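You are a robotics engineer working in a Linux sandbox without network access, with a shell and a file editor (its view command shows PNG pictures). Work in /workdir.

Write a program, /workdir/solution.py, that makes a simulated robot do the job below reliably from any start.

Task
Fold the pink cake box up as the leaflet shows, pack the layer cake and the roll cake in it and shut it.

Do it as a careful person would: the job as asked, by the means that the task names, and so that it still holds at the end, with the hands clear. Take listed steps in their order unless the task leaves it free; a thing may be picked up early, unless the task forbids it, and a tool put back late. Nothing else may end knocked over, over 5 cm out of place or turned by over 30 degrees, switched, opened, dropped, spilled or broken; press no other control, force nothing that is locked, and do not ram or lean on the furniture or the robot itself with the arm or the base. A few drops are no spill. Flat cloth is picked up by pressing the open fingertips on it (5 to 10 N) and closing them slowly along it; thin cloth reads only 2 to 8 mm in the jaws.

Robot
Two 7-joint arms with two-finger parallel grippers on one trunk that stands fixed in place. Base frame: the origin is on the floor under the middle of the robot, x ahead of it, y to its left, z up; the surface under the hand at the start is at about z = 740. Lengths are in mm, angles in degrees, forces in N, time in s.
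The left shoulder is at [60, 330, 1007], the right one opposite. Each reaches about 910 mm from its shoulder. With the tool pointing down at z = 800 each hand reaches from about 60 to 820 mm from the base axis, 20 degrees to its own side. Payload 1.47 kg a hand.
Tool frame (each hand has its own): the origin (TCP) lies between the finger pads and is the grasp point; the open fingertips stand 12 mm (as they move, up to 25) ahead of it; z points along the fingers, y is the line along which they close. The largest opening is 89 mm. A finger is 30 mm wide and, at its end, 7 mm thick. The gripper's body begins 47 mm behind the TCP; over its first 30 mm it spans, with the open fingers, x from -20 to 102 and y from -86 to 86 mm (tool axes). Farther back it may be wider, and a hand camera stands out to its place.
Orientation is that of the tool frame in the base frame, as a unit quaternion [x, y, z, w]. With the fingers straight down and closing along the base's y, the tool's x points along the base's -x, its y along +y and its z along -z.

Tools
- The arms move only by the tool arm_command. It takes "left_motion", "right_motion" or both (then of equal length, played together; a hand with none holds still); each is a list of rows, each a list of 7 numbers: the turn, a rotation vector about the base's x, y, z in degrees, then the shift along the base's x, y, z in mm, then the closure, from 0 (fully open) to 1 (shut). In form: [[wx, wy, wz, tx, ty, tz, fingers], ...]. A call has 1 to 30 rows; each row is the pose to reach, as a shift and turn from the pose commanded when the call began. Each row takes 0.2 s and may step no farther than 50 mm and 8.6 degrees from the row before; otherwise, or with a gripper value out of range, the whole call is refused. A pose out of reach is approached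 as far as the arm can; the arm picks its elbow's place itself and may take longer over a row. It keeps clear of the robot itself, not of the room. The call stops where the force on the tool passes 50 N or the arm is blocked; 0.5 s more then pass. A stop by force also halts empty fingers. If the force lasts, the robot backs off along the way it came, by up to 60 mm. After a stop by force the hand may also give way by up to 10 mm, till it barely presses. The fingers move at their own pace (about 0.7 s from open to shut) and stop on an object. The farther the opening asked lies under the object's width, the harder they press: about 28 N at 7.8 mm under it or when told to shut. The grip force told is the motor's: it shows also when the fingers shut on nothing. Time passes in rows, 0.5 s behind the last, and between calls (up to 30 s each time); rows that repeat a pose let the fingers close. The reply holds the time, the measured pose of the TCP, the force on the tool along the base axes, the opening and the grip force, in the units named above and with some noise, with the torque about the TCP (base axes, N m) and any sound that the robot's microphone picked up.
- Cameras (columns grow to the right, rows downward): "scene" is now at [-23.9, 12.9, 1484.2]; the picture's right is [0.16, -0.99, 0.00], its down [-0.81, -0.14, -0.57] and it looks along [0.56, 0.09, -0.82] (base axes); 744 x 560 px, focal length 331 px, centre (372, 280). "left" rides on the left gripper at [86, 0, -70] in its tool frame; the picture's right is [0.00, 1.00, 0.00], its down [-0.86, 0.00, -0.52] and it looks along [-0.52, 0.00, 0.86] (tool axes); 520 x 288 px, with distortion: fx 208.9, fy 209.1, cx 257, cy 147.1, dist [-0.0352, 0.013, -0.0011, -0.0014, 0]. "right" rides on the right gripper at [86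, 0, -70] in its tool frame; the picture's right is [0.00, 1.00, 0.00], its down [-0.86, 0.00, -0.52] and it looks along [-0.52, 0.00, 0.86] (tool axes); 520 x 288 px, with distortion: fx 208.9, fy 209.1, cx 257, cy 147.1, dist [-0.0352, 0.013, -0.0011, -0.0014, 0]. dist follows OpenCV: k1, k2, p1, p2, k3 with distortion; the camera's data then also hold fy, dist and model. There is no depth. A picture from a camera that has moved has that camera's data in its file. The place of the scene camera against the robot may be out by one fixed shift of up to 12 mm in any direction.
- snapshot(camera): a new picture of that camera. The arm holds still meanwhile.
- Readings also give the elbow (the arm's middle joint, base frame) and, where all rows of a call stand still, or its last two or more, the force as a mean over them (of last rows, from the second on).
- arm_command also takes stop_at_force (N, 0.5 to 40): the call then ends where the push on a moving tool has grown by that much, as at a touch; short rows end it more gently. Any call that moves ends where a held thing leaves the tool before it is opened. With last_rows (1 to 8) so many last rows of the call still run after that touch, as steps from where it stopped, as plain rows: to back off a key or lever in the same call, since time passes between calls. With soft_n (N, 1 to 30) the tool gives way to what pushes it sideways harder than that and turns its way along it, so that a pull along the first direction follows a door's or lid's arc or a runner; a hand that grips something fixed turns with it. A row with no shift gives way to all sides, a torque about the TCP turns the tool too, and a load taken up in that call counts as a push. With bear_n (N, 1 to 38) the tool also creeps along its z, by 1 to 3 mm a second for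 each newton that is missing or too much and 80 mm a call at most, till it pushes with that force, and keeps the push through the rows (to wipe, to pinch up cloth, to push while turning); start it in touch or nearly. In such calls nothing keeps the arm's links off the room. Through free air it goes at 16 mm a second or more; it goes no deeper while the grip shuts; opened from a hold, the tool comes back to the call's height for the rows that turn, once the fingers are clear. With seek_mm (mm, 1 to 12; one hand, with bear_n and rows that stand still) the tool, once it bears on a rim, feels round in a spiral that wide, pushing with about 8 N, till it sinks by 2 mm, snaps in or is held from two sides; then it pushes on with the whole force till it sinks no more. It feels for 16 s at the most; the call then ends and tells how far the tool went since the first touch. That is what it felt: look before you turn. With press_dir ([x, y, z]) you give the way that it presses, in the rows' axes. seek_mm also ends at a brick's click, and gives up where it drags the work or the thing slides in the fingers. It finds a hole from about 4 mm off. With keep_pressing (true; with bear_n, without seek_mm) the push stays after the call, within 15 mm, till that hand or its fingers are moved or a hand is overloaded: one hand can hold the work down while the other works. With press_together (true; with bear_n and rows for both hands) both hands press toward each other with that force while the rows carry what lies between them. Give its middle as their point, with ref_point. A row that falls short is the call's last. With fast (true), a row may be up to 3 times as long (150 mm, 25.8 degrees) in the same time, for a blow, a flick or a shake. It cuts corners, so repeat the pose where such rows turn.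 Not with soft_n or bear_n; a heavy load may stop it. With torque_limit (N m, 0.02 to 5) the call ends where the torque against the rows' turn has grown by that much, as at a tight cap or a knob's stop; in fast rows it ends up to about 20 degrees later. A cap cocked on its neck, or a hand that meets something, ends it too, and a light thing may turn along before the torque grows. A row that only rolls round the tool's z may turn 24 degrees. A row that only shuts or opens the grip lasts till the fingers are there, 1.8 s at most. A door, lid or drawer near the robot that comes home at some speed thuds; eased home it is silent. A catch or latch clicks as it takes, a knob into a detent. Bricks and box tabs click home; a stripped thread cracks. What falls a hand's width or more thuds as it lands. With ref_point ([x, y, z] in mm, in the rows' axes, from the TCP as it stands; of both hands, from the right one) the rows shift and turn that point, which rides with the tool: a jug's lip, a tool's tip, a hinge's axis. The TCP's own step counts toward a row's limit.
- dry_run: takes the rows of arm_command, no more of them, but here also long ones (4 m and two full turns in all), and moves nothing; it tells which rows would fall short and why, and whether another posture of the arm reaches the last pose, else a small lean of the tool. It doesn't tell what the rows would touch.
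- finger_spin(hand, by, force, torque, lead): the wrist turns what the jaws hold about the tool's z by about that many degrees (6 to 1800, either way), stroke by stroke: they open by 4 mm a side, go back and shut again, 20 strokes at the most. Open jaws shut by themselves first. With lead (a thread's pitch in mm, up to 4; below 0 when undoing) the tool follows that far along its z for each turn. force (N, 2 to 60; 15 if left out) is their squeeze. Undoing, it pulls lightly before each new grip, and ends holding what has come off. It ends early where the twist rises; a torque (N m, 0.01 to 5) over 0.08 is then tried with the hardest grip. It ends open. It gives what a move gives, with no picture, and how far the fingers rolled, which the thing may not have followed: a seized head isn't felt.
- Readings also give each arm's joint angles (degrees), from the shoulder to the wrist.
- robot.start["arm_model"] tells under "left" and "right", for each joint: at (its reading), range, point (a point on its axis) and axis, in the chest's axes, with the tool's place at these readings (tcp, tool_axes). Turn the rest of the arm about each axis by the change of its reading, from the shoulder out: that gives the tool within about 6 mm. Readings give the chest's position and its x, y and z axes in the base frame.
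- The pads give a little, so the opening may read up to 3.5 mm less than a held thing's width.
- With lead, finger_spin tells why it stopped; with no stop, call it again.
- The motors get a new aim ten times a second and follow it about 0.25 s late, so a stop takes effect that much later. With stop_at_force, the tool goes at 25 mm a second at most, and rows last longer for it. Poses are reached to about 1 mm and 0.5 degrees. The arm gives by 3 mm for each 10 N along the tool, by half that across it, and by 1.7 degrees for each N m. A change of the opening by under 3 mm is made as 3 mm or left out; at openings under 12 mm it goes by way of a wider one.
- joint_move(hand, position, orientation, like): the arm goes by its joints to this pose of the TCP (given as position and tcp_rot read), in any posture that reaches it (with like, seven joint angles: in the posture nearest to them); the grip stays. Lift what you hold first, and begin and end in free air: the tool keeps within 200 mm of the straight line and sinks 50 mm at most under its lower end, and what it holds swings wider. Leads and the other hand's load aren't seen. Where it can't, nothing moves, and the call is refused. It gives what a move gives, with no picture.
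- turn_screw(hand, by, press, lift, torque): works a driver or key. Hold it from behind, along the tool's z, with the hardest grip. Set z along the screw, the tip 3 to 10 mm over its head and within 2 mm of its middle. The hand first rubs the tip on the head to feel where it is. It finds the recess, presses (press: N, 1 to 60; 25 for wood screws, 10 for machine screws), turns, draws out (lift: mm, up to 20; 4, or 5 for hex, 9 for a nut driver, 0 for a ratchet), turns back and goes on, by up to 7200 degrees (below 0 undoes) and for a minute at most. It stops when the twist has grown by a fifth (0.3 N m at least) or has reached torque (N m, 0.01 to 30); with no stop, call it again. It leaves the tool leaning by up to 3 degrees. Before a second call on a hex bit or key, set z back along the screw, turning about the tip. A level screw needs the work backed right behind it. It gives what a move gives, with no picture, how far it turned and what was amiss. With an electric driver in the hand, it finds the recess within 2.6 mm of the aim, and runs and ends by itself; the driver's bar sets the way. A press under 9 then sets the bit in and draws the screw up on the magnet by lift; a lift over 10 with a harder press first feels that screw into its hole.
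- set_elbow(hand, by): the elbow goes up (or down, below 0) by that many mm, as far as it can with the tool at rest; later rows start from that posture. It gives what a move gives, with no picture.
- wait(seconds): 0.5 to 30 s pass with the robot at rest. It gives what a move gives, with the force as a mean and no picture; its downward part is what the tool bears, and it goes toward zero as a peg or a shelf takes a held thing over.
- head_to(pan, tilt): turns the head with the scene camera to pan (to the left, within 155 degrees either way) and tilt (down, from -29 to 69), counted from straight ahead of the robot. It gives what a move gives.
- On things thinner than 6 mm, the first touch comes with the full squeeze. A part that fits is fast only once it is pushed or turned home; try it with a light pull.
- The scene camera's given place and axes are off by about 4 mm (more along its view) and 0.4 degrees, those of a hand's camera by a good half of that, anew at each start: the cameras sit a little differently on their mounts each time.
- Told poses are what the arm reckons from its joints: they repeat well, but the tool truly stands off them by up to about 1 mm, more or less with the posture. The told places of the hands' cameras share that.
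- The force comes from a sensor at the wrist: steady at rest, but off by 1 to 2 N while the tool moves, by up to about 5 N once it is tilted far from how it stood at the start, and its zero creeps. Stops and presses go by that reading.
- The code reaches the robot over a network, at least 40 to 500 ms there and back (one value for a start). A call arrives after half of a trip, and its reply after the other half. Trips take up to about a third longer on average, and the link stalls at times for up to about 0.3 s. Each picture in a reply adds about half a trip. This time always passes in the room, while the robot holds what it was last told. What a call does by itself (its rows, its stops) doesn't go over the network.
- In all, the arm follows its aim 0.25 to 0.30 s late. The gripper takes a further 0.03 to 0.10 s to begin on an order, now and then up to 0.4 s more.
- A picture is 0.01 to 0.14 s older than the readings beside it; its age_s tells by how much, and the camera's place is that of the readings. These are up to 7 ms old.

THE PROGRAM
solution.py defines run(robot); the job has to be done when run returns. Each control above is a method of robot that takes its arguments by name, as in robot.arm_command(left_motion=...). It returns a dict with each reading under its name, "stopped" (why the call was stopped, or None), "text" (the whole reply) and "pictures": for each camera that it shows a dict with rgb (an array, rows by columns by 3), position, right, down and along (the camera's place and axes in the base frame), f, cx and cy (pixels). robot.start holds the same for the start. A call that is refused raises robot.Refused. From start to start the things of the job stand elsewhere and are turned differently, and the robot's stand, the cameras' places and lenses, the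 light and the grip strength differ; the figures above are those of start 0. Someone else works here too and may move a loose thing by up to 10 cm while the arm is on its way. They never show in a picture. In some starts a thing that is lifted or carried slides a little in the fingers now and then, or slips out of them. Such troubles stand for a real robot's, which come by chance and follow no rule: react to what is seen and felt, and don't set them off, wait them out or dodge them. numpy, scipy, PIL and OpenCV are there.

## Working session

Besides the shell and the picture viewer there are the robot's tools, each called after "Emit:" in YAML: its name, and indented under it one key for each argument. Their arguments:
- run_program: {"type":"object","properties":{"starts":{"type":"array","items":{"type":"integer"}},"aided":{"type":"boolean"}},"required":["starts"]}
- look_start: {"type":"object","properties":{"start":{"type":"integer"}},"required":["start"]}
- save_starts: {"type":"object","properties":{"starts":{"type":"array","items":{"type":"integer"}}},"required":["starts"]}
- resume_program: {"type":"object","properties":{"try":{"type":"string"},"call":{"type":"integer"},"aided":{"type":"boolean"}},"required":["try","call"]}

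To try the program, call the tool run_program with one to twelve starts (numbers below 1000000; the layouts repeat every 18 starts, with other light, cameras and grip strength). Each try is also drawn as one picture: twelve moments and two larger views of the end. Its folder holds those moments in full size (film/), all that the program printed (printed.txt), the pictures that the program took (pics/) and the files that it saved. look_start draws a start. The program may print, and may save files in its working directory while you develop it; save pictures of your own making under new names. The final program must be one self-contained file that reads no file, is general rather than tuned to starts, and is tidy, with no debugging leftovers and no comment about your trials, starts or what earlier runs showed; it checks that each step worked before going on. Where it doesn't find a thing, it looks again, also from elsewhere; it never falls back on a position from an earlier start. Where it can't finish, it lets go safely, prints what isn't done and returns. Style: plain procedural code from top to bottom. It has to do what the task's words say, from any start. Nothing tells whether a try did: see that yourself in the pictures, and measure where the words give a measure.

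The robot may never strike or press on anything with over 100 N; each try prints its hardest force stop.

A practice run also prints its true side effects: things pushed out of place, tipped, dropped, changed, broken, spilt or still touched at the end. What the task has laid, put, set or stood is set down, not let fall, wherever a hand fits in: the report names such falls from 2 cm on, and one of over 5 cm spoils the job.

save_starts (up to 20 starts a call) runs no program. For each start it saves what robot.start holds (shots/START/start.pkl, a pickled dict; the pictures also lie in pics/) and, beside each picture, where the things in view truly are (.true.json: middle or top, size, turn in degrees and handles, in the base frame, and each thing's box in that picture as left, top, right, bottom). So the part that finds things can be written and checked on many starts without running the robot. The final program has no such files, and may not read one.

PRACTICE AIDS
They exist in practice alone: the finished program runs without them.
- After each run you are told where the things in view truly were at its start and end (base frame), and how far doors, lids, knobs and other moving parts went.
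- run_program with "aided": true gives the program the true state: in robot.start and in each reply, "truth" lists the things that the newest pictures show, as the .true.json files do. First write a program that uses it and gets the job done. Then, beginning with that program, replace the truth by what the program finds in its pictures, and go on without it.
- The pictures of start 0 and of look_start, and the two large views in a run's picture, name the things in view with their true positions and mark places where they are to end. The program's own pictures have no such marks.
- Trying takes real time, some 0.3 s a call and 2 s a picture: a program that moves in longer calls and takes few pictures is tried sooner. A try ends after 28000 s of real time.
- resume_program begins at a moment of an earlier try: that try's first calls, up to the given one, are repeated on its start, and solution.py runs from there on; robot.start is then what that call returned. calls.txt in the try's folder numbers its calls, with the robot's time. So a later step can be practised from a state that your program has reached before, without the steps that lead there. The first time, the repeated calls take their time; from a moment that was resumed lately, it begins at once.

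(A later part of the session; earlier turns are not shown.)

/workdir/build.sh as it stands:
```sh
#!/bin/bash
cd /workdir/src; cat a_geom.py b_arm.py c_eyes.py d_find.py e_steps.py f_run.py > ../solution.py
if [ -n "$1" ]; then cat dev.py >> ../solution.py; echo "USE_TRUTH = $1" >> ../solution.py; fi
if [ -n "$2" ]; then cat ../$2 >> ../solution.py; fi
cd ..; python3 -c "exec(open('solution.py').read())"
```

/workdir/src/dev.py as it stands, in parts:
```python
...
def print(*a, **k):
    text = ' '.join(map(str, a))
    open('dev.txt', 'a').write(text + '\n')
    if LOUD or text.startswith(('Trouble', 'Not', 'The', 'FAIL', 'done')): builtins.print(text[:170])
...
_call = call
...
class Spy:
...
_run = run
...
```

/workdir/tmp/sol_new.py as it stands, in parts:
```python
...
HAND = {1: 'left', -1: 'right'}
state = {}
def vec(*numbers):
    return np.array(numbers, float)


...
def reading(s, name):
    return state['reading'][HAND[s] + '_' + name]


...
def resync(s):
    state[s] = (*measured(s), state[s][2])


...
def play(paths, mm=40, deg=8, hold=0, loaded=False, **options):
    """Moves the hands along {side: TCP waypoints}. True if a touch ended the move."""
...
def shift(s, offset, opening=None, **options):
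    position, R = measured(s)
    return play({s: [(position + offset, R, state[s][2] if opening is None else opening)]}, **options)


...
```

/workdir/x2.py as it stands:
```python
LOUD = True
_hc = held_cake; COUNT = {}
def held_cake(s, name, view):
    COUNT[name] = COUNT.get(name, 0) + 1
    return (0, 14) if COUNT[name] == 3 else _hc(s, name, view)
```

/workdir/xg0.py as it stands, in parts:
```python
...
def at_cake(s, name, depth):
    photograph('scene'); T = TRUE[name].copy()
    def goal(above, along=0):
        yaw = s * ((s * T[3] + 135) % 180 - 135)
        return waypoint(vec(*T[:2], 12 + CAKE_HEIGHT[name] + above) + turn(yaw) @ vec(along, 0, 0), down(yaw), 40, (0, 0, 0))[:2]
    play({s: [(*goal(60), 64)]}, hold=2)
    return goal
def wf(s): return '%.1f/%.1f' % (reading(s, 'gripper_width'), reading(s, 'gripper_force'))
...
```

Emit:
resume_program:
  try: "145_start322"
  call: 211
  aided: true

```text
start 322: the program ran to its end; ended at 707 s after 26 calls; force stops 0; side effects: layer cake broken; layer cake was let fall 4 cm into its place; picture: runs/147_start322/film.png
truly, at the start (base frame, mm): pink cake box middle [539.0, 96.0, 741.0], turned -58.0 degrees; layer cake middle [681.0, 433.0, 769.0], turned -65.0 degrees; pink cake box inside top [542.0, 98.0, 742.0], turned -58.0 degrees; roll cake middle [705.0, -133.0, 769.0], turned 30.0 degrees; pink cake box left inner wall middle [439.0, 255.0, 741.0], turned to 0.0 degrees (shut 90.0, open 0.0); pink cake box left wall top middle [456.0, 228.0, 741.0], turned to 0.0 degrees (shut 90.0, open 0.0); pink cake box left back ear middle [551.0, 247.0, 741.0], turned to 0.0 degrees (shut 90.0, open 0.0); pink cake box left outer wall middle [472.0, 202.0, 741.0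], turned to 0.0 degrees (shut 90.0, open 0.0); pink cake box left lid wing middle [639.0, 287.0, 741.0], turned to 0.0 degrees (shut 90.0, open 0.0); pink cake box left front ear middle [397.0, 151.0, 741.0], turned to -0.0 degrees (shut 90.0, open 0.0); pink cake box back wall middle [617.0, 145.0, 741.0], turned to -0.0 degrees (shut 90.0, open 0.0); black work board middle [681.0, 433.0, 746.0], turned -65.0 degrees; pink cake box lid middle [695.0, 193.0, 741.0], turned to 0.0 degrees (shut 90.0, open 0.0); pink cake box front wall middle [460.0, 47.0, 741.0], turned to 0.0 degrees (shut 90.0, open 0.0); pink cake box tuck flap middle [769.0, 240.0, 741.0], turned to -0.0 degrees (shut 90.0, open 0.0)
truly, at the end (base frame, mm): pink cake box middle [458.0, -3.0, 741.0], turned -92.0 degrees; layer cake middle [680.0, 430.0, 769.0], turned -66.0 degrees; pink cake box inside top [462.0, -3.0, 742.0], turned -92.0 degrees; roll cake middle [705.0, -133.0, 769.0], turned 30.0 degrees; black work board middle [681.0, 433.0, 746.0], turned -65.0 degrees; pink cake box left lid wing middle [505.0, 80.0, 865.0], turned to 98.3 degrees (shut 90.0, open 0.0); pink cake box left wall top middle [461.0, 91.0, 799.0], turned to 88.2 degrees (shut 90.0, open 0.0); pink cake box left inner wall middle [461.0, 88.0, 771.0], turned to 91.2 degrees (shut 90.0, open 0.0); cake box leaflet middle [958.0, 111.0, 873.0], turned -90.0 degrees; pink cake box right wall top middle [455.0, -97.0, 799.0], turned to 88.2 degrees (shut 90.0, open 0.0); pink cake box right outer wall middle [455.0, -99.0, 770.0], turned to 89.5 degrees (shut 90.0, open 0.0); pink cake box right inner wall middle [455.0, -94.0, 771.0], turned to 91.1 degrees (shut 90.0, open 0.0)
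truly, parts that move: pink cake box left inner wall turns from 90 (shut) to 0 (open) degrees: 0 at the start, 0 to 91.2 on the way, 91.2 at the end; pink cake box left wall top turns from 90 (shut) to 0 (open) degrees: 0 at the start, 0 to 88.2 on the way, 88.2 at the end; pink cake box left back ear turns from 90 (shut) to 0 (open) degrees: 0 at the start, 0 to 0 on the way, 0 at the end; pink cake box left outer wall turns from 90 (shut) to 0 (open) degrees: 0 at the start, 0 to 0 on the way, 0 at the end; pink cake box left lid wing turns from 90 (shut) to 0 (open) degrees: 0 at the start, 0 to 98.3 on the way, 98.3 at the end; pink cake box left front ear turns from 90 (shut) to 0 (open) degrees: -0 at the start, -0 to -0 on the way, -0 at the end; pink cake box back wall turns from 90 (shut) to 0 (open) degrees: -0 at the start, -0 to -0 on the way, -0 at the end; pink cake box lid turns from 90 (shut) to 0 (open) degrees: 0 at the start, 0 to 0 on the way, 0 at the end
64.9:33.6/3.2(12) 66.9:33.6/3.2(12) 68.9:33.6/2.8(12) 70.9:33.6/3.3(12) 72.9:33.6/3.3(12) 74.9:33.6/3.0(12)
z1 76.9:33.2/2.9(12) z2 78.2:33.2/2.6(12) z3 79.4:33.2/3.3(12) z4 80.6:33.2/3.3(12) z6 81.9:33.2/2.7(12) z8 83.1:33.2/2.6(12) z12 85.1:33.2/2.9(11) z16 86.4:33.2/2.7(12) z20 87.6:33.2/2.7(12) z30 88.8:33.6/2.6(12) z40 90.0:33.2/2.9(12) z50 91.3:34.4/2.0(61)
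93.3:32.4/0.1(62) 95.3:32.4/0.0(62) 97.3:32.4/0.0(62) 99.2:32.4/0.1(62) 1.2:32.4/0.0(62) 3.2:32.4/0.1(62) 5.2:32.4/0.0(62) 7.2:32.4/0.1(62)
```

```bash
cd /workdir
cat xg0.py | head -60; ls *.py | tr '\n' ' '
```

```text
def lay_out(): call('head_to', pan=0, tilt=57); stand_aside()
def fold_box(): pass
def raw(s, rows, **k):
    r = _call('arm_command', **{HAND[s] + '_motion': [[0, 0, 0, 0, 0, z, 1 - o / 89] for o, z in rows]}, **k)
    return 'S%s ' % re.search(r'row (\d+)', r['stopped']).group(1) if r['stopped'] else ''
def at_cake(s, name, depth):
    photograph('scene'); T = TRUE[name].copy()
    def goal(above, along=0):
        yaw = s * ((s * T[3] + 135) % 180 - 135)
        return waypoint(vec(*T[:2], 12 + CAKE_HEIGHT[name] + above) + turn(yaw) @ vec(along, 0, 0), down(yaw), 40, (0, 0, 0))[:2]
    play({s: [(*goal(60), 64)]}, hold=2)
    return goal
def wf(s): return '%.1f/%.1f' % (reading(s, 'gripper_width'), reading(s, 'gripper_force'))
def rawv(s, rows):
    r = _call('arm_command', **{HAND[s] + '_motion': [[0, 0, 0, 0, 0, z, 1 - o / 89] for o, z in rows]})
    return 'S' + re.search(r'row (\d+)', r['stopped']).group(1) if r['stopped'] else ''
def trial_series(s, name, depth, ways, rounds, adapt=True):
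    rng = np.random.default_rng(int(abs(state['reading']['right_position'][0] * 10))); goal = at_cake(s, name, depth); w0 = 42.0; out = []
    for n in range(rounds):
      for k, way in ways.items():
        call('wait', seconds=0.5); t = state['reading']['truth']; t = t.get('things', t) if isinstance(t, dict) else t
        c = next(x for x in t if x['name'] == name); yaw = s * ((s * c['yaw'] + 135) % 180 - 135)
        P = vec(*c['centre'][:2], 12 + CAKE_HEIGHT[name] - depth) + turn(yaw) @ vec(0, rng.uniform(-1.5, 1.5), 0)
        p, R, _ = waypoint(P, down(yaw + rng.uniform(-1.5, 1.5)), 40, (0, 0, 0))
        play({s: [(p, R, 50)]}, hold=2, mm=25)
        S, w = way(s, w0); resync(s)
        S += rawv(s, [(w, 5), (w, 10), (w, 15)] + [(w, 15)] * 4).lower(); ws = []
        for j in range(3):
            ws.append((reading(s, 'gripper_width'), reading(s, 'gripper_force')))
            if j < 2: S += rawv(s, [(w, 0)]).lower()
        t = state['reading']['truth']; t = t.get('things', t) if isinstance(t, dict) else t
        up = next(x for x in t if x['name'] == name)['centre'][2] - c['centre'][2]
        W, F = np.mean(ws, 0); est = W + F / 0.6
        out.append('%s%s%s:%.1f/%.0f' % (k, S, '' if up > 11 else '!', F, est))
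        if adapt and est < w0 - 1.6: w0 = est + 0.5
        resync(s); _call('arm_command', **{HAND[s] + '_motion': [[0, 0, 0, *((p - state[s][0]) * f).tolist(), 1 - w / 89] for f in (0.4, 0.7, 0.95)]})
        raw(s, [(50, 0)]); resync(s); state[s] = (*state[s][:2], 50)
      if w0 < 31: break
    print(name, ' '.join(out))
    shift(s, vec(0, 0, 80), 56)
chk.py e1.py e10.py e11.py e12.py e13.py e14.py e15.py e16.py e17.py e2.py e3.py e4.py e5.py e6.py e7.py e8.py e9.py kin.py lib0.py lib1.py lib2.py model.py mos.py rec.py rs.py solution.py stub.py vis.py x1.py x2.py x3.py xg.py xg0.py xs.py 
```

```bash
cd /workdir; cat xg0.py - > tmp/x2.py <<'EOF'
def pack_and_shut():
    names = {1: 'layer cake', -1: 'roll cake'}
    for s, name in names.items():
        goal = at_cake(s, name, 0); play({s: [(*goal(-26), 50)]}, mm=15, hold=2)
    asked = {1: 32.6, -1: 32.6}; base = {s: state[s][:2] for s in HAND}; out = {s: [] for s in HAND}; level = {}; t0 = {}
    def now(): return state['reading']['time_s']
    def close(s):
        play({s: [(*base[s], 47)]}, hold=2); play({s: [(*base[s], asked[s])]}, hold=6); t0[s] = now() - 1
        level[s] = 6.0; out[s].append('C%.0f[%s]' % (asked[s], wf(s)))
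    for s in HAND: close(s)
    for phase in 'rmrm':
        T = now()
        for s in HAND: out[s].append('|' + phase)
        while now() < T + 60:
            if phase == 'r': _call('wait', seconds=1)
            else:
                r = _call('arm_command', **{HAND[s] + '_motion': [[0, 0, 0, x, 0, z, 1 - asked[s] / 89] for x, z in ((0, 2), (2, 4), (4, 6), (2, 8), (0, 10), (-2, 8), (-4, 6), (-2, 4), (0, 2), (0, 0))] for s in HAND})
                if r['stopped']:
                    out[1].append('S'); [resync(s) for s in HAND]; play({s: [(*base[s], asked[s])] for s in HAND})
            for s in HAND:
                F = reading(s, 'gripper_force')
                if abs(F - level[s]) > 1.7 and asked[s] > 22:
                    out[s].append('%.0fs:%s' % (now() - t0[s], wf(s))); _call('wait', seconds=1); F = reading(s, 'gripper_force'); out[s][-1] += '>' + wf(s)
                    if F < 4.3: asked[s] -= round((6 - F) / 0.65); close(s)
                else: level[s] += 0.3 * (F - level[s])
    for s in HAND: builtins.print(HAND[s][0], ' '.join(out[s]), wf(s))
    for s in HAND: shift(s, vec(0, 0, 0), 56, hold=3); shift(s, vec(0, 0, 80), 56)
def run(robot): _run(Spy(robot))
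EOF
./build.sh False tmp/x2.py
```

```text
(no output)
```

Emit:
run_program:
  starts: [320,322,217,4,6,11,1,19,24,42]
  aided: true

```text
start 320: the program ran to its end; ended at 274 s after 140 calls; force stops 0; side effects: layer cake broken; picture: runs/148_start320/film.png
truly, at the start (base frame, mm): pink cake box middle [516.0, -43.0, 741.0], turned -80.0 degrees; layer cake middle [698.0, 249.0, 769.0], turned 117.0 degrees; pink cake box inside top [520.0, -43.0, 742.0], turned -80.0 degrees; roll cake middle [633.0, -381.0, 769.0], turned -122.0 degrees; pink cake box left inner wall middle [483.0, 141.0, 741.0], turned to 0.0 degrees (shut 90.0, open 0.0); pink cake box left wall top middle [489.0, 111.0, 741.0], turned to 0.0 degrees (shut 90.0, open 0.0); pink cake box left outer wall middle [494.0, 80.0, 741.0], turned to 0.0 degrees (shut 90.0, open 0.0); pink cake box left front ear middle [405.0, 61.0, 741.0], turned to -0.0 degrees (shut 90.0, open 0.0); pink cake box right front ear middle [447.0, -179.0, 741.0], turned to -0.0 degrees (shut 90.0, open 0.0); pink cake box left back ear middle [584.0, 92.0, 741.0], turned to 0.0 degrees (shut 90.0, open 0.0); pink cake box right inner wall middle [548.0, -228.0, 741.0], turned to 0.0 degrees (shut 90.0, open 0.0); pink cake box right wall top middle [543.0, -197.0, 741.0], turned to 0.0 degrees (shut 90.0, open 0.0); pink cake box right outer wall middle [537.0, -167.0, 741.0], turned to 0.0 degrees (shut 90.0, open 0.0); pink cake box front wall middle [425.0, -59.0, 741.0], turned to 0.0 degrees (shut 90.0, open 0.0); pink cake box back wall middle [607.0, -27.0, 741.0], turned to -0.0 degrees (shut 90.0, open 0.0); pink cake box left lid wing middle [680.0, 97.0, 741.0],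 turned to 0.0 degrees (shut 90.0, open 0.0)
truly, at the end (base frame, mm): pink cake box middle [516.0, -43.0, 741.0], turned -80.0 degrees; layer cake middle [698.0, 249.0, 769.0], turned 117.0 degrees; pink cake box inside top [520.0, -43.0, 742.0], turned -80.0 degrees; roll cake middle [634.0, -381.0, 769.0], turned -122.0 degrees; black work board middle [698.0, 249.0, 746.0], turned 117.0 degrees; red work board middle [633.0, -381.0, 746.0], turned -122.0 degrees; pink cake box left lid wing middle [680.0, 97.0, 741.0], turned to 0.0 degrees (shut 90.0, open 0.0); pink cake box right inner wall middle [548.0, -228.0, 741.0], turned to 0.0 degrees (shut 90.0, open 0.0); pink cake box left back ear middle [584.0, 92.0, 741.0], turned to 0.0 degrees (shut 90.0, open 0.0); pink cake box right wall top middle [543.0, -197.0, 741.0], turned to 0.0 degrees (shut 90.0, open 0.0); pink cake box right back ear middle [626.0, -147.0, 741.0], turned to 0.0 degrees (shut 90.0, open 0.0); pink cake box right outer wall middle [537.0, -167.0, 741.0], turned to 0.0 degrees (shut 90.0, open 0.0); pink cake box left inner wall middle [483.0, 141.0, 741.0], turned to 0.0 degrees (shut 90.0, open 0.0); pink cake box left wall top middle [489.0, 111.0, 741.0], turned to 0.0 degrees (shut 90.0, open 0.0); pink cake box tuck flap middle [784.0, 4.0, 741.0], turned to -0.0 degrees (shut 90.0, open 0.0); pink cake box lid middle [697.0, -12.0, 741.0], turned to 0.0 degrees (shut 90.0, open 0.0)
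truly, parts that move: pink cake box left inner wall turns from 90 (shut) to 0 (open) degrees: 0 at the start, 0 to 0 on the way, 0 at the end; pink cake box left wall top turns from 90 (shut) to 0 (open) degrees: 0 at the start, 0 to 0 on the way, 0 at the end; pink cake box left outer wall turns from 90 (shut) to 0 (open) degrees: 0 at the start, 0 to 0 on the way, 0 at the end; pink cake box left front ear turns from 90 (shut) to 0 (open) degrees: -0 at the start, -0 to -0 on the way, -0 at the end; pink cake box right front ear turns from 90 (shut) to 0 (open) degrees: -0 at the start, -0 to -0 on the way, -0 at the end; pink cake box left back ear turns from 90 (shut) to 0 (open) degrees: 0 at the start, 0 to 0 on the way, 0 at the end; pink cake box right inner wall turns from 90 (shut) to 0 (open) degrees: 0 at the start, 0 to 0 on the way, 0 at the end; pink cake box right wall top turns from 90 (shut) to 0 (open) degrees: 0 at the start, 0 to 0 on the way, 0 at the end
l C33[33.5/3.5] |r 6s:33.5/3.8>33.5/4.0 C30[31.2/7.0] 3s:31.2/7.7>31.2/7.7 6s:31.2/8.0>31.2/7.4 |m |r |m 31.2/7.8
r C33[34.3/5.5] |r |m |r |m 34.3/6.0
The box is folded, packed and shut.

start 322: the program ran to its end; ended at 286 s after 129 calls; force stops 0; side effects: roll cake broken; picture: runs/148_start322/film.png
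truly, at the start (base frame, mm): pink cake box middle [539.0, 96.0, 741.0], turned -58.0 degrees; layer cake middle [681.0, 433.0, 769.0], turned -65.0 degrees; pink cake box inside top [542.0, 98.0, 742.0], turned -58.0 degrees; roll cake middle [705.0, -133.0, 769.0], turned 30.0 degrees; pink cake box left inner wall middle [439.0, 255.0, 741.0], turned to 0.0 degrees (shut 90.0, open 0.0); pink cake box left wall top middle [456.0, 228.0, 741.0], turned to 0.0 degrees (shut 90.0, open 0.0); pink cake box left back ear middle [551.0, 247.0, 741.0], turned to 0.0 degrees (shut 90.0, open 0.0); pink cake box left outer wall middle [472.0, 202.0, 741.0], turned to 0.0 degrees (shut 90.0, open 0.0); pink cake box left lid wing middle [639.0, 287.0, 741.0], turned to 0.0 degrees (shut 90.0, open 0.0); pink cake box left front ear middle [397.0, 151.0, 741.0], turned to -0.0 degrees (shut 90.0, open 0.0); pink cake box back wall middle [617.0, 145.0, 741.0], turned to -0.0 degrees (shut 90.0, open 0.0); black work board middle [681.0, 433.0, 746.0], turned -65.0 degrees; pink cake box lid middle [695.0, 193.0, 741.0], turned to 0.0 degrees (shut 90.0, open 0.0); pink cake box front wall middle [460.0, 47.0, 741.0], turned to 0.0 degrees (shut 90.0, open 0.0); pink cake box tuck flap middle [769.0, 240.0, 741.0], turned to -0.0 degrees (shut 90.0, open 0.0)
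truly, at the end (base frame, mm): pink cake box middle [539.0, 96.0, 741.0], turned -58.0 degrees; layer cake middle [682.0, 433.0, 769.0], turned -65.0 degrees; pink cake box inside top [542.0, 98.0, 742.0], turned -58.0 degrees; roll cake middle [704.0, -134.0, 769.0], turned 30.0 degrees; red work board middle [705.0, -133.0, 746.0], turned 30.0 degrees; black work board middle [682.0, 433.0, 746.0], turned -65.0 degrees; pink cake box right inner wall middle [638.0, -63.0, 741.0], turned to 0.0 degrees (shut 90.0, open 0.0); pink cake box right wall top middle [621.0, -37.0, 741.0], turned to 0.0 degrees (shut 90.0, open 0.0); pink cake box left lid wing middle [639.0, 287.0, 741.0], turned to 0.0 degrees (shut 90.0, open 0.0); pink cake box right outer wall middle [605.0, -10.0, 741.0], turned to 0.0 degrees (shut 90.0, open 0.0); pink cake box right back ear middle [680.0, 41.0, 741.0], turned to 0.0 degrees (shut 90.0, open 0.0); pink cake box right front ear middle [526.0, -56.0, 741.0], turned to -0.0 degrees (shut 90.0, open 0.0); pink cake box tuck flap middle [769.0, 240.0, 741.0], turned to -0.0 degrees (shut 90.0, open 0.0); pink cake box left back ear middle [551.0, 247.0, 741.0], turned to 0.0 degrees (shut 90.0, open 0.0); pink cake box right lid wing middle [755.0, 102.0, 741.0], turned to 0.0 degrees (shut 90.0, open 0.0); pink cake box lid middle [695.0, 193.0, 741.0], turned to 0.0 degrees (shut 90.0, open 0.0)
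truly, parts that move: pink cake box left inner wall turns from 90 (shut) to 0 (open) degrees: 0 at the start, 0 to 0 on the way, 0 at the end; pink cake box left wall top turns from 90 (shut) to 0 (open) degrees: 0 at the start, 0 to 0 on the way, 0 at the end; pink cake box left back ear turns from 90 (shut) to 0 (open) degrees: 0 at the start, 0 to 0 on the way, 0 at the end; pink cake box left outer wall turns from 90 (shut) to 0 (open) degrees: 0 at the start, 0 to 0 on the way, 0 at the end; pink cake box left lid wing turns from 90 (shut) to 0 (open) degrees: 0 at the start, 0 to 0 on the way, 0 at the end; pink cake box left front ear turns from 90 (shut) to 0 (open) degrees: -0 at the start, -0 to -0 on the way, -0 at the end; pink cake box back wall turns from 90 (shut) to 0 (open) degrees: -0 at the start, -0 to -0 on the way, -0 at the end; pink cake box lid turns from 90 (shut) to 0 (open) degrees: 0 at the start, 0 to 0 on the way, 0 at the end
l C33[34.0/6.4] |r |m |r |m 34.4/6.7
r C33[32.8/0.9] |r 3s:32.8/0.9>32.8/0.6 C25[26.8/9.5] 3s:26.8/9.8>26.8/9.7 7s:26.8/9.4>26.8/9.3 11s:26.8/9.4>26.8/9.2 15s:26.8/9.4>26.8/9.8 19s:26.8/9.3>26.8/9.2 23s:26.8/9.5>26.8/9.5 27s:26.8/9.7>26.8/9.4 31s:26.8/9.8>26.8/9.8 35s:26.8/9.4>26.8/9.2 39s:26.8/9.1>26.8/9.5 43s:26.8/9.8>26.8/9.9 47s:26.8/9.2>26.8/9.5 51s:26.8/9.6>26.8/9.1 |m 56s:26.8/9.4>26.8/10.2 61s:26.8/9.5>26.8/9.3 66s:26.8/10.0>26.8/9.7 71s:26.8/9.3>26.8/9.6 76s:26.8/9.5>26.8/9.7 81s:26.8/9.4>26.8/9.4 86s:26.8/9.6>26.8/9.5 91s:26.8/9.7>26.8/9.1 96s:26.8/9.3>26.8/10.1 101s:26.8/9.2>26.8/9.9 106s:26.8/9.3>26.8/9.5 111s:26.8/9.4>26.8/9.0 |r 115s:26.8/9.3>26.8/9.6 119s:26.8/8.8>26.8/9.8 123s:26.8/9.4>26.8/9.7 127s:26.8/9.8>26.8/9.3 131s:26.8/9.1>26.8/9.0 135s:26.8/9.8>26.8/9.9 139s:26.8/9.2>26.8/9.2 143s:26.8/9.5>26.8/9.7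 147s:26.8/9.6>26.8/9.5 151s:26.8/9.5>26.8/9.4 155s:26.8/9.0>26.8/9.6 159s:26.8/9.7>26.8/9.7 163s:26.8/9.0>26.8/9.7 166s:26.8/9.9>26.8/9.6 170s:26.8/9.4>26.8/9.4 174s:26.8/8.7>26.8/9.5 |m 180s:26.8/9.9>26.8/10.0 184s:26.8/9.5>26.8/9.3 190s:26.8/9.6>26.8/9.5 194s:26.8/9.8>26.8/9.2 200s:26.8/9.6>26.8/9.3 204s:26.8/9.8>26.8/9.3 210s:26.8/9.2>26.8/10.0 215s:26.8/9.8>26.8/9.3 220s:26.8/9.5>26.8/9.5 225s:26.8/9.4>26.8/9.6 230s:26.8/8.9>26.8/9.6 235s:26.8/10.7>26.8/9.0 26.8/9.0
The box is folded, packed and shut.

start 217: the program ran to its end; ended at 284 s after 158 calls; force stops 0; side effects: layer cake broken; roll cake broken; picture: runs/148_start217/film.png
truly, at the start (base frame, mm): pink cake box middle [550.0, -13.0, 741.0], turned -92.0 degrees; layer cake middle [731.0, 365.0, 769.0], turned -19.0 degrees; pink cake box inside top [554.0, -13.0, 742.0], turned -92.0 degrees; roll cake middle [679.0, -310.0, 769.0], turned -159.0 degrees; pink cake box right front ear middle [454.0, -131.0, 741.0], turned to -0.0 degrees (shut 90.0, open 0.0); pink cake box right inner wall middle [542.0, -200.0, 741.0], turned to 0.0 degrees (shut 90.0, open 0.0); pink cake box right wall top middle [544.0, -169.0, 741.0], turned to 0.0 degrees (shut 90.0, open 0.0); pink cake box right outer wall middle [545.0, -138.0, 741.0], turned to 0.0 degrees (shut 90.0, open 0.0); pink cake box front wall middle [458.0, -9.0, 741.0], turned to 0.0 degrees (shut 90.0, open 0.0); pink cake box right back ear middle [636.0, -138.0, 741.0], turned to 0.0 degrees (shut 90.0, open 0.0); red work board middle [679.0, -310.0, 746.0], turned -159.0 degrees
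truly, at the end (base frame, mm): pink cake box middle [550.0, -13.0, 741.0], turned -92.0 degrees; layer cake middle [730.0, 364.0, 769.0], turned -19.0 degrees; pink cake box inside top [554.0, -13.0, 742.0], turned -92.0 degrees; roll cake middle [680.0, -310.0, 769.0], turned -159.0 degrees; black work board middle [731.0, 365.0, 746.0], turned -19.0 degrees; red work board middle [679.0, -309.0, 746.0], turned -159.0 degrees; pink cake box right inner wall middle [542.0, -200.0, 741.0], turned to 0.0 degrees (shut 90.0, open 0.0); pink cake box right back ear middle [636.0, -138.0, 741.0], turned to 0.0 degrees (shut 90.0, open 0.0); pink cake box right lid wing middle [732.0, -129.0, 741.0], turned to 0.0 degrees (shut 90.0, open 0.0); pink cake box right wall top middle [544.0, -169.0, 741.0], turned to 0.0 degrees (shut 90.0, open 0.0); pink cake box right outer wall middle [545.0, -138.0, 741.0], turned to 0.0 degrees (shut 90.0, open 0.0); pink cake box left inner wall middle [557.0, 174.0, 741.0], turned to 0.0 degrees (shut 90.0, open 0.0); pink cake box left back ear middle [646.0, 105.0, 741.0], turned to 0.0 degrees (shut 90.0, open 0.0); pink cake box left lid wing middle [740.0, 89.0, 741.0], turned to 0.0 degrees (shut 90.0, open 0.0); pink cake box left wall top middle [556.0, 143.0, 741.0], turned to 0.0 degrees (shut 90.0, open 0.0); pink cake box right front ear middle [454.0, -131.0, 741.0], turned to -0.0 degrees (shut 90.0, open 0.0)
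truly, parts that move: pink cake box right front ear turns from 90 (shut) to 0 (open) degrees: -0 at the start, -0 to -0 on the way, -0 at the end; pink cake box right inner wall turns from 90 (shut) to 0 (open) degrees: 0 at the start, 0 to 0 on the way, 0 at the end; pink cake box right wall top turns from 90 (shut) to 0 (open) degrees: 0 at the start, 0 to 0 on the way, 0 at the end; pink cake box right outer wall turns from 90 (shut) to 0 (open) degrees: 0 at the start, 0 to 0 on the way, 0 at the end; pink cake box front wall turns from 90 (shut) to 0 (open) degrees: 0 at the start, 0 to 0 on the way, 0 at the end; pink cake box right back ear turns from 90 (shut) to 0 (open) degrees: 0 at the start, 0 to 0 on the way, 0 at the end; pink cake box left front ear turns from 90 (shut) to 0 (open) degrees: -0 at the start, -0 to -0 on the way, -0 at the end; pink cake box left inner wall turns from 90 (shut) to 0 (open) degrees: 0 at the start, 0 to 0 on the way, 0 at the end
l C33[33.9/2.8] |r 7s:33.6/3.4>33.6/2.4 C27[28.7/7.0] |m |r |m 28.7/7.4
r C33[33.1/1.7] |r 8s:33.1/1.6>33.1/1.7 C26[28.4/9.0] 2s:28.4/8.5>28.4/8.5 6s:28.4/8.7>28.4/8.5 9s:28.4/8.4>28.4/8.9 12s:28.4/8.4>28.4/9.1 15s:28.4/9.3>28.4/8.4 18s:28.4/8.4>28.4/9.0 21s:28.4/8.9>28.4/8.9 24s:28.4/8.6>28.4/8.0 27s:28.4/8.7>28.4/8.2 30s:28.4/8.4>28.4/9.2 33s:28.4/8.8>28.4/8.8 37s:28.4/8.5>28.4/9.1 40s:28.4/8.9>28.4/8.9 43s:28.4/8.2>28.4/8.8 46s:28.4/8.6>28.4/8.8 49s:28.4/8.8>28.4/8.6 |m 53s:28.4/8.6>28.4/8.6 57s:28.4/8.2>28.4/9.0 61s:28.4/8.4>28.4/9.4 66s:28.4/8.7>28.4/8.3 70s:28.4/8.7>28.4/7.9 74s:28.4/9.1>28.4/8.2 78s:28.4/8.3>28.4/8.7 82s:28.4/8.8>28.4/8.5 86s:28.4/9.0>28.4/8.4 90s:28.4/9.0>28.4/8.7 95s:28.4/8.6>28.4/8.8 100s:28.4/9.2>28.4/8.6 104s:28.4/8.3>28.4/8.7 108s:28.4/8.9>28.4/9.1 112s:28.4/8.8>28.4/8.5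 |r 115s:28.4/8.9>28.4/8.5 118s:28.4/9.0>28.4/8.5 121s:28.4/9.2>28.4/8.2 124s:28.4/8.7>28.4/9.0 128s:28.4/8.5>28.4/8.9 131s:28.4/8.7>28.4/8.9 134s:28.4/9.0>28.4/9.2 137s:28.4/8.4>28.4/8.5 140s:28.4/8.4>28.4/8.5 143s:28.4/8.7>28.4/9.4 146s:28.4/8.4>28.4/8.5 149s:28.4/8.5>28.4/9.0 152s:28.4/8.9>28.4/8.9 156s:28.4/8.5>28.4/8.3 159s:28.4/8.8>28.4/8.4 162s:28.4/8.8>28.4/8.5 165s:28.4/9.2>28.4/9.0 168s:28.4/9.2>28.4/8.7 171s:28.4/8.4>28.4/8.4 174s:28.4/8.8>28.4/8.8 |m 178s:28.4/9.0>28.4/9.0 182s:28.4/8.8>28.4/8.9 187s:28.4/8.6>28.4/8.6 191s:28.4/8.3>28.4/8.7 195s:28.4/8.3>28.4/8.9 199s:28.4/8.6>28.4/8.7 203s:28.4/8.5>28.4/7.8 208s:28.4/8.9>28.4/8.4 212s:28.4/8.7>28.4/9.0 216s:28.4/8.1>28.4/8.6 220s:28.4/8.7>28.4/8.9 224s:28.4/8.7>28.4/9.1 228s:28.4/8.1>28.4/8.7 232s:28.4/8.7>28.4/9.2 237s:28.4/9.0>28.4/8.6 28.4/8.6
The box is folded, packed and shut.

start 4: the program ran to its end; ended at 282 s after 124 calls; force stops 0; side effects: layer cake broken; picture: runs/148_start4/film.png
truly, at the start (base frame, mm): pink cake box middle [562.0, -28.0, 741.0], turned -108.0 degrees; layer cake middle [671.0, 388.0, 769.0], turned -150.0 degrees; pink cake box inside top [566.0, -29.0, 742.0], turned -108.0 degrees; roll cake middle [711.0, -298.0, 769.0], turned -155.0 degrees; pink cake box left front ear middle [513.0, 116.0, 741.0], turned to -0.0 degrees (shut 90.0, open 0.0); pink cake box front wall middle [474.0, 1.0, 741.0], turned to 0.0 degrees (shut 90.0, open 0.0); pink cake box left outer wall middle [601.0, 91.0, 741.0], turned to 0.0 degrees (shut 90.0, open 0.0); pink cake box left wall top middle [610.0, 121.0, 741.0], turned to 0.0 degrees (shut 90.0, open 0.0); pink cake box left inner wall middle [620.0, 150.0, 741.0], turned to 0.0 degrees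 (shut 90.0, open 0.0); pink cake box right front ear middle [438.0, -115.0, 741.0], turned to -0.0 degrees (shut 90.0, open 0.0); pink cake box left back ear middle [686.0, 60.0, 741.0], turned to 0.0 degrees (shut 90.0, open 0.0); pink cake box back wall middle [650.0, -57.0, 741.0], turned to -0.0 degrees (shut 90.0, open 0.0); pink cake box right outer wall middle [523.0, -147.0, 741.0], turned to 0.0 degrees (shut 90.0, open 0.0); pink cake box right wall top middle [513.0, -176.0, 741.0], turned to 0.0 degrees (shut 90.0, open 0.0); black work board middle [671.0, 388.0, 746.0], turned -150.0 degrees
truly, at the end (base frame, mm): pink cake box middle [562.0, -28.0, 741.0], turned -108.0 degrees; layer cake middle [670.0, 388.0, 769.0], turned -150.0 degrees; pink cake box inside top [566.0, -29.0, 742.0], turned -108.0 degrees; roll cake middle [711.0, -298.0, 769.0], turned -155.0 degrees; black work board middle [671.0, 388.0, 746.0], turned -150.0 degrees; red work board middle [711.0, -298.0, 746.0], turned -155.0 degrees; pink cake box right lid wing middle [705.0, -190.0, 741.0], turned to 0.0 degrees (shut 90.0, open 0.0); pink cake box right back ear middle [611.0, -172.0, 741.0], turned to 0.0 degrees (shut 90.0, open 0.0); pink cake box lid middle [737.0, -85.0, 741.0], turned to 0.0 degrees (shut 90.0, open 0.0); pink cake box tuck flap middle [820.0, -112.0, 741.0], turned to -0.0 degrees (shut 90.0, open 0.0); pink cake box right inner wall middle [504.0, -206.0, 741.0], turned to 0.0 degrees (shut 90.0, open 0.0); pink cake box right wall top middle [513.0, -176.0, 741.0], turned to 0.0 degrees (shut 90.0, open 0.0); pink cake box right outer wall middle [523.0, -147.0, 741.0], turned to 0.0 degrees (shut 90.0, open 0.0); pink cake box left inner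 wall middle [620.0, 150.0, 741.0], turned to 0.0 degrees (shut 90.0, open 0.0); pink cake box back wall middle [650.0, -57.0, 741.0], turned to -0.0 degrees (shut 90.0, open 0.0); pink cake box left wall top middle [610.0, 121.0, 741.0], turned to 0.0 degrees (shut 90.0, open 0.0)
truly, parts that move: pink cake box left front ear turns from 90 (shut) to 0 (open) degrees: -0 at the start, -0 to -0 on the way, -0 at the end; pink cake box front wall turns from 90 (shut) to 0 (open) degrees: 0 at the start, 0 to 0 on the way, 0 at the end; pink cake box left outer wall turns from 90 (shut) to 0 (open) degrees: 0 at the start, 0 to 0 on the way, 0 at the end; pink cake box left wall top turns from 90 (shut) to 0 (open) degrees: 0 at the start, 0 to 0 on the way, 0 at the end; pink cake box left inner wall turns from 90 (shut) to 0 (open) degrees: 0 at the start, 0 to 0 on the way, 0 at the end; pink cake box right front ear turns from 90 (shut) to 0 (open) degrees: -0 at the start, -0 to -0 on the way, -0 at the end; pink cake box left back ear turns from 90 (shut) to 0 (open) degrees: 0 at the start, 0 to 0 on the way, 0 at the end; pink cake box back wall turns from 90 (shut) to 0 (open) degrees: -0 at the start, -0 to -0 on the way, -0 at the end
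l C33[32.6/4.5] |r 7s:32.6/3.5>32.6/3.7 C29[29.9/7.7] 3s:29.9/8.0>29.9/7.5 |m |r |m 29.9/8.3
r C33[34.3/5.5] |r |m |r |m 34.0/4.3
The box is folded, packed and shut.

start 6: the program ran to its end; ended at 283 s after 138 calls; force stops 0; side effects: layer cake broken; roll cake broken; picture: runs/148_start6/film.png
truly, at the start (base frame, mm): pink cake box middle [547.0, 90.0, 741.0], turned -106.0 degrees; layer cake middle [638.0, 435.0, 769.0], turned -50.0 degrees; pink cake box inside top [550.0, 88.0, 742.0], turned -106.0 degrees; roll cake middle [618.0, -220.0, 769.0], turned -93.0 degrees; pink cake box right inner wall middle [495.0, -90.0, 741.0], turned to 0.0 degrees (shut 90.0, open 0.0); pink cake box right wall top middle [503.0, -61.0, 741.0], turned to 0.0 degrees (shut 90.0, open 0.0); pink cake box left front ear middle [493.0, 232.0, 741.0], turned to -0.0 degrees (shut 90.0, open 0.0); pink cake box right outer wall middle [512.0, -31.0, 741.0], turned to 0.0 degrees (shut 90.0, open 0.0); pink cake box right front ear middle [425.0, -2.0, 741.0], turned to -0.0 degrees (shut 90.0, open 0.0); pink cake box left inner wall middle [598.0, 269.0, 741.0], turned to 0.0 degrees (shut 90.0, open 0.0); pink cake box left wall top middle [590.0, 240.0, 741.0], turned to 0.0 degrees (shut 90.0, open 0.0); pink cake box left outer wall middle [581.0, 210.0, 741.0], turned to 0.0 degrees (shut 90.0, open 0.0); red work board middle [618.0, -220.0, 746.0], turned -93.0 degrees; pink cake box right back ear middle [600.0, -53.0, 741.0], turned to 0.0 degrees (shut 90.0, open 0.0); black work board middle [638.0, 435.0, 746.0], turned -50.0 degrees; pink cake box front wall middle [458.0, 115.0, 741.0], turned to 0.0 degrees (shut 90.0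, open 0.0)
truly, at the end (base frame, mm): pink cake box middle [547.0, 90.0, 741.0], turned -106.0 degrees; layer cake middle [637.0, 435.0, 769.0], turned -50.0 degrees; pink cake box inside top [550.0, 88.0, 742.0], turned -106.0 degrees; roll cake middle [619.0, -220.0, 769.0], turned -93.0 degrees; black work board middle [638.0, 435.0, 746.0], turned -50.0 degrees; red work board middle [619.0, -220.0, 746.0], turned -93.0 degrees; pink cake box left inner wall middle [598.0, 269.0, 741.0], turned to 0.0 degrees (shut 90.0, open 0.0); pink cake box right back ear middle [600.0, -53.0, 741.0], turned to 0.0 degrees (shut 90.0, open 0.0); pink cake box right lid wing middle [695.0, -67.0, 741.0], turned to 0.0 degrees (shut 90.0, open 0.0); pink cake box right inner wall middle [495.0, -90.0, 741.0], turned to 0.0 degrees (shut 90.0, open 0.0); pink cake box right wall top middle [503.0, -61.0, 741.0], turned to 0.0 degrees (shut 90.0, open 0.0); pink cake box left wall top middle [590.0, 240.0, 741.0], turned to 0.0 degrees (shut 90.0, open 0.0); pink cake box right outer wall middle [512.0, -31.0, 741.0], turned to 0.0 degrees (shut 90.0, open 0.0); pink cake box left outer wall middle [581.0, 210.0, 741.0], turned to 0.0 degrees (shut 90.0, open 0.0); pink cake box left front ear middle [493.0, 232.0, 741.0], turned to -0.0 degrees (shut 90.0, open 0.0); pink cake box left back ear middle [668.0, 181.0, 741.0], turned to 0.0 degrees (shut 90.0, open 0.0)
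truly, parts that move: pink cake box right inner wall turns from 90 (shut) to 0 (open) degrees: 0 at the start, 0 to 0 on the way, 0 at the end; pink cake box right wall top turns from 90 (shut) to 0 (open) degrees: 0 at the start, 0 to 0 on the way, 0 at the end; pink cake box left front ear turns from 90 (shut) to 0 (open) degrees: -0 at the start, -0 to -0 on the way, -0 at the end; pink cake box right outer wall turns from 90 (shut) to 0 (open) degrees: 0 at the start, 0 to 0 on the way, 0 at the end; pink cake box right front ear turns from 90 (shut) to 0 (open) degrees: -0 at the start, -0 to -0 on the way, -0 at the end; pink cake box left inner wall turns from 90 (shut) to 0 (open) degrees: 0 at the start, 0 to 0 on the way, 0 at the end; pink cake box left wall top turns from 90 (shut) to 0 (open) degrees: 0 at the start, 0 to 0 on the way, 0 at the end; pink cake box left outer wall turns from 90 (shut) to 0 (open) degrees: 0 at the start, 0 to 0 on the way, 0 at the end
l C33[32.6/1.5] |r 8s:32.6/1.8>32.6/1.6 C26[27.2/7.3] |m |r |m 27.2/7.7
r C33[33.3/1.1] |r 9s:33.3/1.3>33.3/1.3 C26[27.5/9.5] 3s:27.5/8.8>27.5/9.0 6s:27.5/9.0>27.5/9.7 10s:27.5/9.1>27.5/9.1 14s:27.5/9.2>27.5/9.0 18s:27.5/9.1>27.5/9.1 21s:27.5/9.5>27.5/9.0 25s:27.5/9.3>27.5/9.4 28s:27.5/9.0>27.5/9.4 32s:27.5/8.8>27.5/9.6 36s:27.5/9.1>27.5/9.0 39s:27.5/9.0>27.5/9.2 43s:27.5/9.5>27.5/9.2 47s:27.5/9.2>27.5/9.0 |m 51s:27.5/9.0>27.5/9.1 56s:27.5/9.5>27.5/10.0 61s:27.5/8.2>27.5/9.2 65s:27.5/10.0>27.5/8.8 70s:27.5/8.8>27.5/9.2 75s:27.5/10.0>27.5/9.5 80s:27.5/9.4>27.5/9.1 84s:27.5/9.3>27.5/9.1 89s:27.5/8.6>27.5/8.7 94s:27.5/8.9>27.5/9.0 98s:27.5/8.8>27.5/9.0 103s:27.9/9.9>27.5/9.8 108s:27.9/8.4>27.5/9.9 |r 111s:27.5/9.1>27.5/9.6 115s:27.5/9.5>27.5/9.1 119s:27.5/9.1>27.5/9.1 122s:27.5/8.9>27.5/9.4 126s:27.5/9.1>27.5/9.4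 130s:27.5/9.2>27.5/9.5 133s:27.5/8.9>27.5/9.9 137s:27.5/9.5>27.5/9.2 140s:27.5/9.5>27.5/9.5 144s:27.5/9.6>27.5/9.2 148s:27.5/9.6>27.5/9.3 152s:27.5/9.5>27.5/9.4 155s:27.5/9.9>27.5/9.2 159s:27.5/8.7>27.5/9.5 162s:27.5/9.3>27.5/10.0 166s:27.5/9.3>27.5/9.2 170s:27.5/9.0>27.5/9.1 |m 174s:27.9/9.4>27.5/9.5 179s:27.5/9.3>27.5/9.6 184s:27.9/9.3>27.5/9.1 188s:27.5/9.6>27.5/9.4 193s:27.5/9.1>27.5/9.6 198s:27.9/9.4>27.5/10.1 203s:27.9/9.3>27.5/9.2 207s:27.9/9.5>27.5/9.3 212s:27.9/9.3>27.5/9.5 217s:27.9/9.5>27.5/9.4 221s:27.9/9.3>27.5/9.4 226s:27.9/9.9>27.5/9.4 231s:27.9/9.6>27.5/9.5 27.5/9.5
The box is folded, packed and shut.

start 11: the program ran to its end; ended at 282 s after 159 calls; force stops 0; side effects: layer cake broken; roll cake broken; picture: runs/148_start11/film.png
truly, at the start (base frame, mm): pink cake box middle [448.0, -61.0, 741.0], turned -58.0 degrees; layer cake middle [550.0, 293.0, 769.0], turned 99.0 degrees; pink cake box inside top [451.0, -59.0, 742.0], turned -58.0 degrees; roll cake middle [561.0, -373.0, 769.0], turned 14.0 degrees; pink cake box left back ear middle [461.0, 91.0, 741.0], turned to 0.0 degrees (shut 90.0, open 0.0); pink cake box left lid wing middle [548.0, 131.0, 741.0], turned to 0.0 degrees (shut 90.0, open 0.0); pink cake box left outer wall middle [382.0, 45.0, 741.0], turned to 0.0 degrees (shut 90.0, open 0.0); pink cake box right front ear middle [435.0, -212.0, 741.0], turned to -0.0 degrees (shut 90.0, open 0.0); pink cake box left wall top middle [365.0, 72.0, 741.0], turned to 0.0 degrees (shut 90.0, open 0.0); pink cake box back wall middle [526.0, -12.0, 741.0], turned to -0.0 degrees (shut 90.0, open 0.0); pink cake box left inner wall middle [349.0, 98.0, 741.0], turned to 0.0 degrees (shut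 90.0, open 0.0); pink cake box lid middle [604.0, 37.0, 741.0], turned to 0.0 degrees (shut 90.0, open 0.0); pink cake box right inner wall middle [547.0, -219.0, 741.0], turned to 0.0 degrees (shut 90.0, open 0.0); pink cake box right wall top middle [530.0, -193.0, 741.0], turned to 0.0 degrees (shut 90.0, open 0.0); pink cake box right outer wall middle [514.0, -167.0, 741.0], turned to 0.0 degrees (shut 90.0, open 0.0); red work board middle [561.0, -373.0, 746.0], turned 14.0 degrees
truly, at the end (base frame, mm): pink cake box middle [448.0, -61.0, 741.0], turned -58.0 degrees; layer cake middle [550.0, 293.0, 769.0], turned 99.0 degrees; pink cake box inside top [451.0, -59.0, 742.0], turned -58.0 degrees; roll cake middle [563.0, -373.0, 769.0], turned 14.0 degrees; black work board middle [549.0, 293.0, 746.0], turned 99.0 degrees; red work board middle [562.0, -373.0, 746.0], turned 14.0 degrees; pink cake box right inner wall middle [547.0, -219.0, 741.0], turned to 0.0 degrees (shut 90.0, open 0.0); pink cake box left lid wing middle [548.0, 131.0, 741.0], turned to 0.0 degrees (shut 90.0, open 0.0); pink cake box right wall top middle [530.0, -193.0, 741.0], turned to 0.0 degrees (shut 90.0, open 0.0); pink cake box right front ear middle [435.0, -212.0, 741.0], turned to -0.0 degrees (shut 90.0, open 0.0); pink cake box right outer wall middle [514.0, -167.0, 741.0], turned to 0.0 degrees (shut 90.0, open 0.0); pink cake box left back ear middle [461.0, 91.0, 741.0], turned to 0.0 degrees (shut 90.0, open 0.0); pink cake box tuck flap middle [679.0, 83.0, 741.0], turned to -0.0 degrees (shut 90.0, open 0.0); pink cake box right back ear middle [589.0, -116.0, 741.0], turned to 0.0 degrees (shut 90.0, open 0.0); pink cake box lid middle [604.0, 37.0, 741.0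], turned to 0.0 degrees (shut 90.0, open 0.0); pink cake box left inner wall middle [349.0, 98.0, 741.0], turned to 0.0 degrees (shut 90.0, open 0.0)
truly, parts that move: pink cake box left back ear turns from 90 (shut) to 0 (open) degrees: 0 at the start, 0 to 0 on the way, 0 at the end; pink cake box left lid wing turns from 90 (shut) to 0 (open) degrees: 0 at the start, 0 to 0 on the way, 0 at the end; pink cake box left outer wall turns from 90 (shut) to 0 (open) degrees: 0 at the start, 0 to 0 on the way, 0 at the end; pink cake box right front ear turns from 90 (shut) to 0 (open) degrees: -0 at the start, -0 to -0 on the way, -0 at the end; pink cake box left wall top turns from 90 (shut) to 0 (open) degrees: 0 at the start, 0 to 0 on the way, 0 at the end; pink cake box back wall turns from 90 (shut) to 0 (open) degrees: -0 at the start, -0 to -0 on the way, -0 at the end; pink cake box left inner wall turns from 90 (shut) to 0 (open) degrees: 0 at the start, 0 to 0 on the way, 0 at the end; pink cake box lid turns from 90 (shut) to 0 (open) degrees: 0 at the start, 0 to 0 on the way, 0 at the end
l C33[33.9/4.3] |r 6s:33.9/3.7>33.9/3.5 C29[30.4/5.9] |m |r |m 30.4/6.4
r C33[32.8/1.8] |r 8s:32.8/2.1>32.8/2.2 C27[28.9/8.9] 3s:28.9/8.8>28.9/8.6 6s:28.9/9.2>28.9/8.7 9s:28.9/8.7>28.9/8.7 12s:28.9/8.5>28.9/8.7 15s:28.9/8.7>28.9/9.3 18s:28.9/9.0>28.9/9.3 21s:28.9/9.1>28.9/9.2 24s:28.9/8.8>28.9/9.0 28s:28.9/9.5>28.9/9.1 31s:28.9/8.8>28.9/9.3 34s:28.9/9.1>28.9/8.8 37s:28.9/8.9>28.9/9.2 40s:28.9/9.0>28.9/8.6 43s:28.9/9.0>28.9/8.4 46s:28.9/8.8>28.9/9.1 49s:28.9/8.5>28.9/8.6 |m 54s:28.9/8.9>28.9/8.8 58s:28.9/8.5>28.9/9.0 62s:28.9/8.6>28.9/8.6 66s:28.9/8.6>28.9/9.2 70s:28.9/8.9>28.9/8.7 74s:28.9/9.3>28.9/8.9 79s:28.9/8.7>28.9/9.3 83s:28.9/8.8>28.9/9.4 87s:28.9/9.0>28.9/9.5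 91s:28.9/9.1>28.9/8.6 95s:28.9/9.1>28.9/9.1 100s:28.9/9.5>28.9/9.3 104s:28.9/9.1>28.9/8.4 108s:28.9/8.9>28.9/8.6 112s:28.9/9.3>28.9/8.8 |r 115s:28.9/8.9>28.9/9.3 118s:28.9/8.6>28.9/9.3 121s:28.9/9.1>28.9/9.4 124s:28.9/8.7>28.9/8.9 128s:28.9/9.4>28.9/9.3 131s:28.9/9.6>28.9/9.1 134s:28.9/9.5>28.9/9.3 137s:28.9/9.2>28.9/9.0 140s:28.9/9.1>28.9/9.0 143s:28.9/9.2>28.9/8.7 146s:28.9/9.1>28.9/9.0 149s:28.9/8.4>28.9/9.3 153s:28.9/8.9>28.9/9.4 156s:28.9/9.0>28.9/8.7 159s:28.9/8.6>28.9/9.3 162s:28.9/9.0>28.9/9.3 165s:28.9/9.1>28.9/8.9 168s:28.9/8.4>28.9/9.2 171s:28.9/8.6>28.9/9.0 174s:28.9/9.3>28.9/9.2 |m 179s:28.9/9.3>28.9/9.1 183s:28.9/9.4>28.9/9.0 187s:28.9/9.0>28.9/9.2 191s:28.9/9.5>28.9/8.7 195s:28.9/9.0>28.9/8.7 200s:28.9/9.4>28.9/8.9 204s:28.9/8.7>28.9/9.2 208s:28.9/8.9>28.9/9.2 212s:28.9/9.2>28.9/9.1 216s:28.9/8.9>28.9/8.9 220s:28.9/9.4>28.9/8.8 224s:28.9/9.7>28.9/9.0 229s:28.9/8.8>28.9/8.8 233s:28.9/9.2>28.9/8.7 237s:28.9/8.8>28.9/8.9 28.9/8.9
The box is folded, packed and shut.

start 1: the program ran to its end; ended at 279 s after 139 calls; force stops 0; side effects: none; picture: runs/148_start1/film.png
truly, at the start (base frame, mm): pink cake box middle [550.0, -13.0, 741.0], turned -92.0 degrees; layer cake middle [731.0, 365.0, 769.0], turned -19.0 degrees; pink cake box inside top [554.0, -13.0, 742.0], turned -92.0 degrees; roll cake middle [679.0, -310.0, 769.0], turned -159.0 degrees
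truly, at the end (base frame, mm): pink cake box middle [550.0, -13.0, 741.0], turned -92.0 degrees; layer cake middle [731.0, 367.0, 769.0], turned -19.0 degrees; pink cake box inside top [554.0, -13.0, 742.0], turned -92.0 degrees; roll cake middle [679.0, -310.0, 769.0], turned -159.0 degrees; red work board middle [679.0, -310.0, 746.0], turned -159.0 degrees; black work board middle [731.0, 365.0, 746.0], turned -19.0 degrees; pink cake box right inner wall middle [542.0, -200.0, 741.0], turned to 0.0 degrees (shut 90.0, open 0.0); pink cake box right back ear middle [636.0, -138.0, 741.0], turned to 0.0 degrees (shut 90.0, open 0.0); pink cake box right lid wing middle [732.0, -129.0, 741.0], turned to 0.0 degrees (shut 90.0, open 0.0); pink cake box right wall top middle [544.0, -169.0, 741.0], turned to 0.0 degrees (shut 90.0, open 0.0); pink cake box right outer wall middle [545.0, -138.0, 741.0], turned to 0.0 degrees (shut 90.0, open 0.0); pink cake box left inner wall middle [557.0, 174.0, 741.0], turned to 0.0 degrees (shut 90.0, open 0.0); pink cake box left back ear middle [646.0, 105.0, 741.0], turned to 0.0 degrees (shut 90.0, open 0.0); pink cake box left lid wing middle [740.0, 89.0, 741.0], turned to 0.0 degrees (shut 90.0, open 0.0); pink cake box left wall top middle [556.0, 143.0, 741.0], turned to 0.0 degrees (shut 90.0, open 0.0); pink cake box right front ear middle [454.0, -131.0, 741.0], turned to -0.0 degrees (shut 90.0, open 0.0)
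truly, parts that move: pink cake box left front ear turns from 90 (shut) to 0 (open) degrees: -0 at the start, -0 to -0 on the way, -0 at the end; pink cake box left inner wall turns from 90 (shut) to 0 (open) degrees: 0 at the start, 0 to 0 on the way, 0 at the end; pink cake box right inner wall turns from 90 (shut) to 0 (open) degrees: 0 at the start, 0 to 0 on the way, 0 at the end; pink cake box right front ear turns from 90 (shut) to 0 (open) degrees: -0 at the start, -0 to -0 on the way, -0 at the end; pink cake box right wall top turns from 90 (shut) to 0 (open) degrees: 0 at the start, 0 to 0 on the way, 0 at the end; pink cake box left back ear turns from 90 (shut) to 0 (open) degrees: 0 at the start, 0 to 0 on the way, 0 at the end; pink cake box left lid wing turns from 90 (shut) to 0 (open) degrees: 0 at the start, 0 to 0 on the way, 0 at the end; pink cake box left wall top turns from 90 (shut) to 0 (open) degrees: 0 at the start, 0 to 0 on the way, 0 at the end
l C33[35.2/5.5] |r |m |r |m 34.7/4.6
r C33[34.7/4.3] |r |m |r |m 34.7/4.6
The box is folded, packed and shut.

start 19: the program ran to its end; ended at 280 s after 131 calls; force stops 0; side effects: none; picture: runs/148_start19/film.png
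truly, at the start (base frame, mm): pink cake box middle [550.0, -13.0, 741.0], turned -92.0 degrees; layer cake middle [731.0, 365.0, 769.0], turned -19.0 degrees; pink cake box inside top [554.0, -13.0, 742.0], turned -92.0 degrees; roll cake middle [679.0, -310.0, 769.0], turned -159.0 degrees
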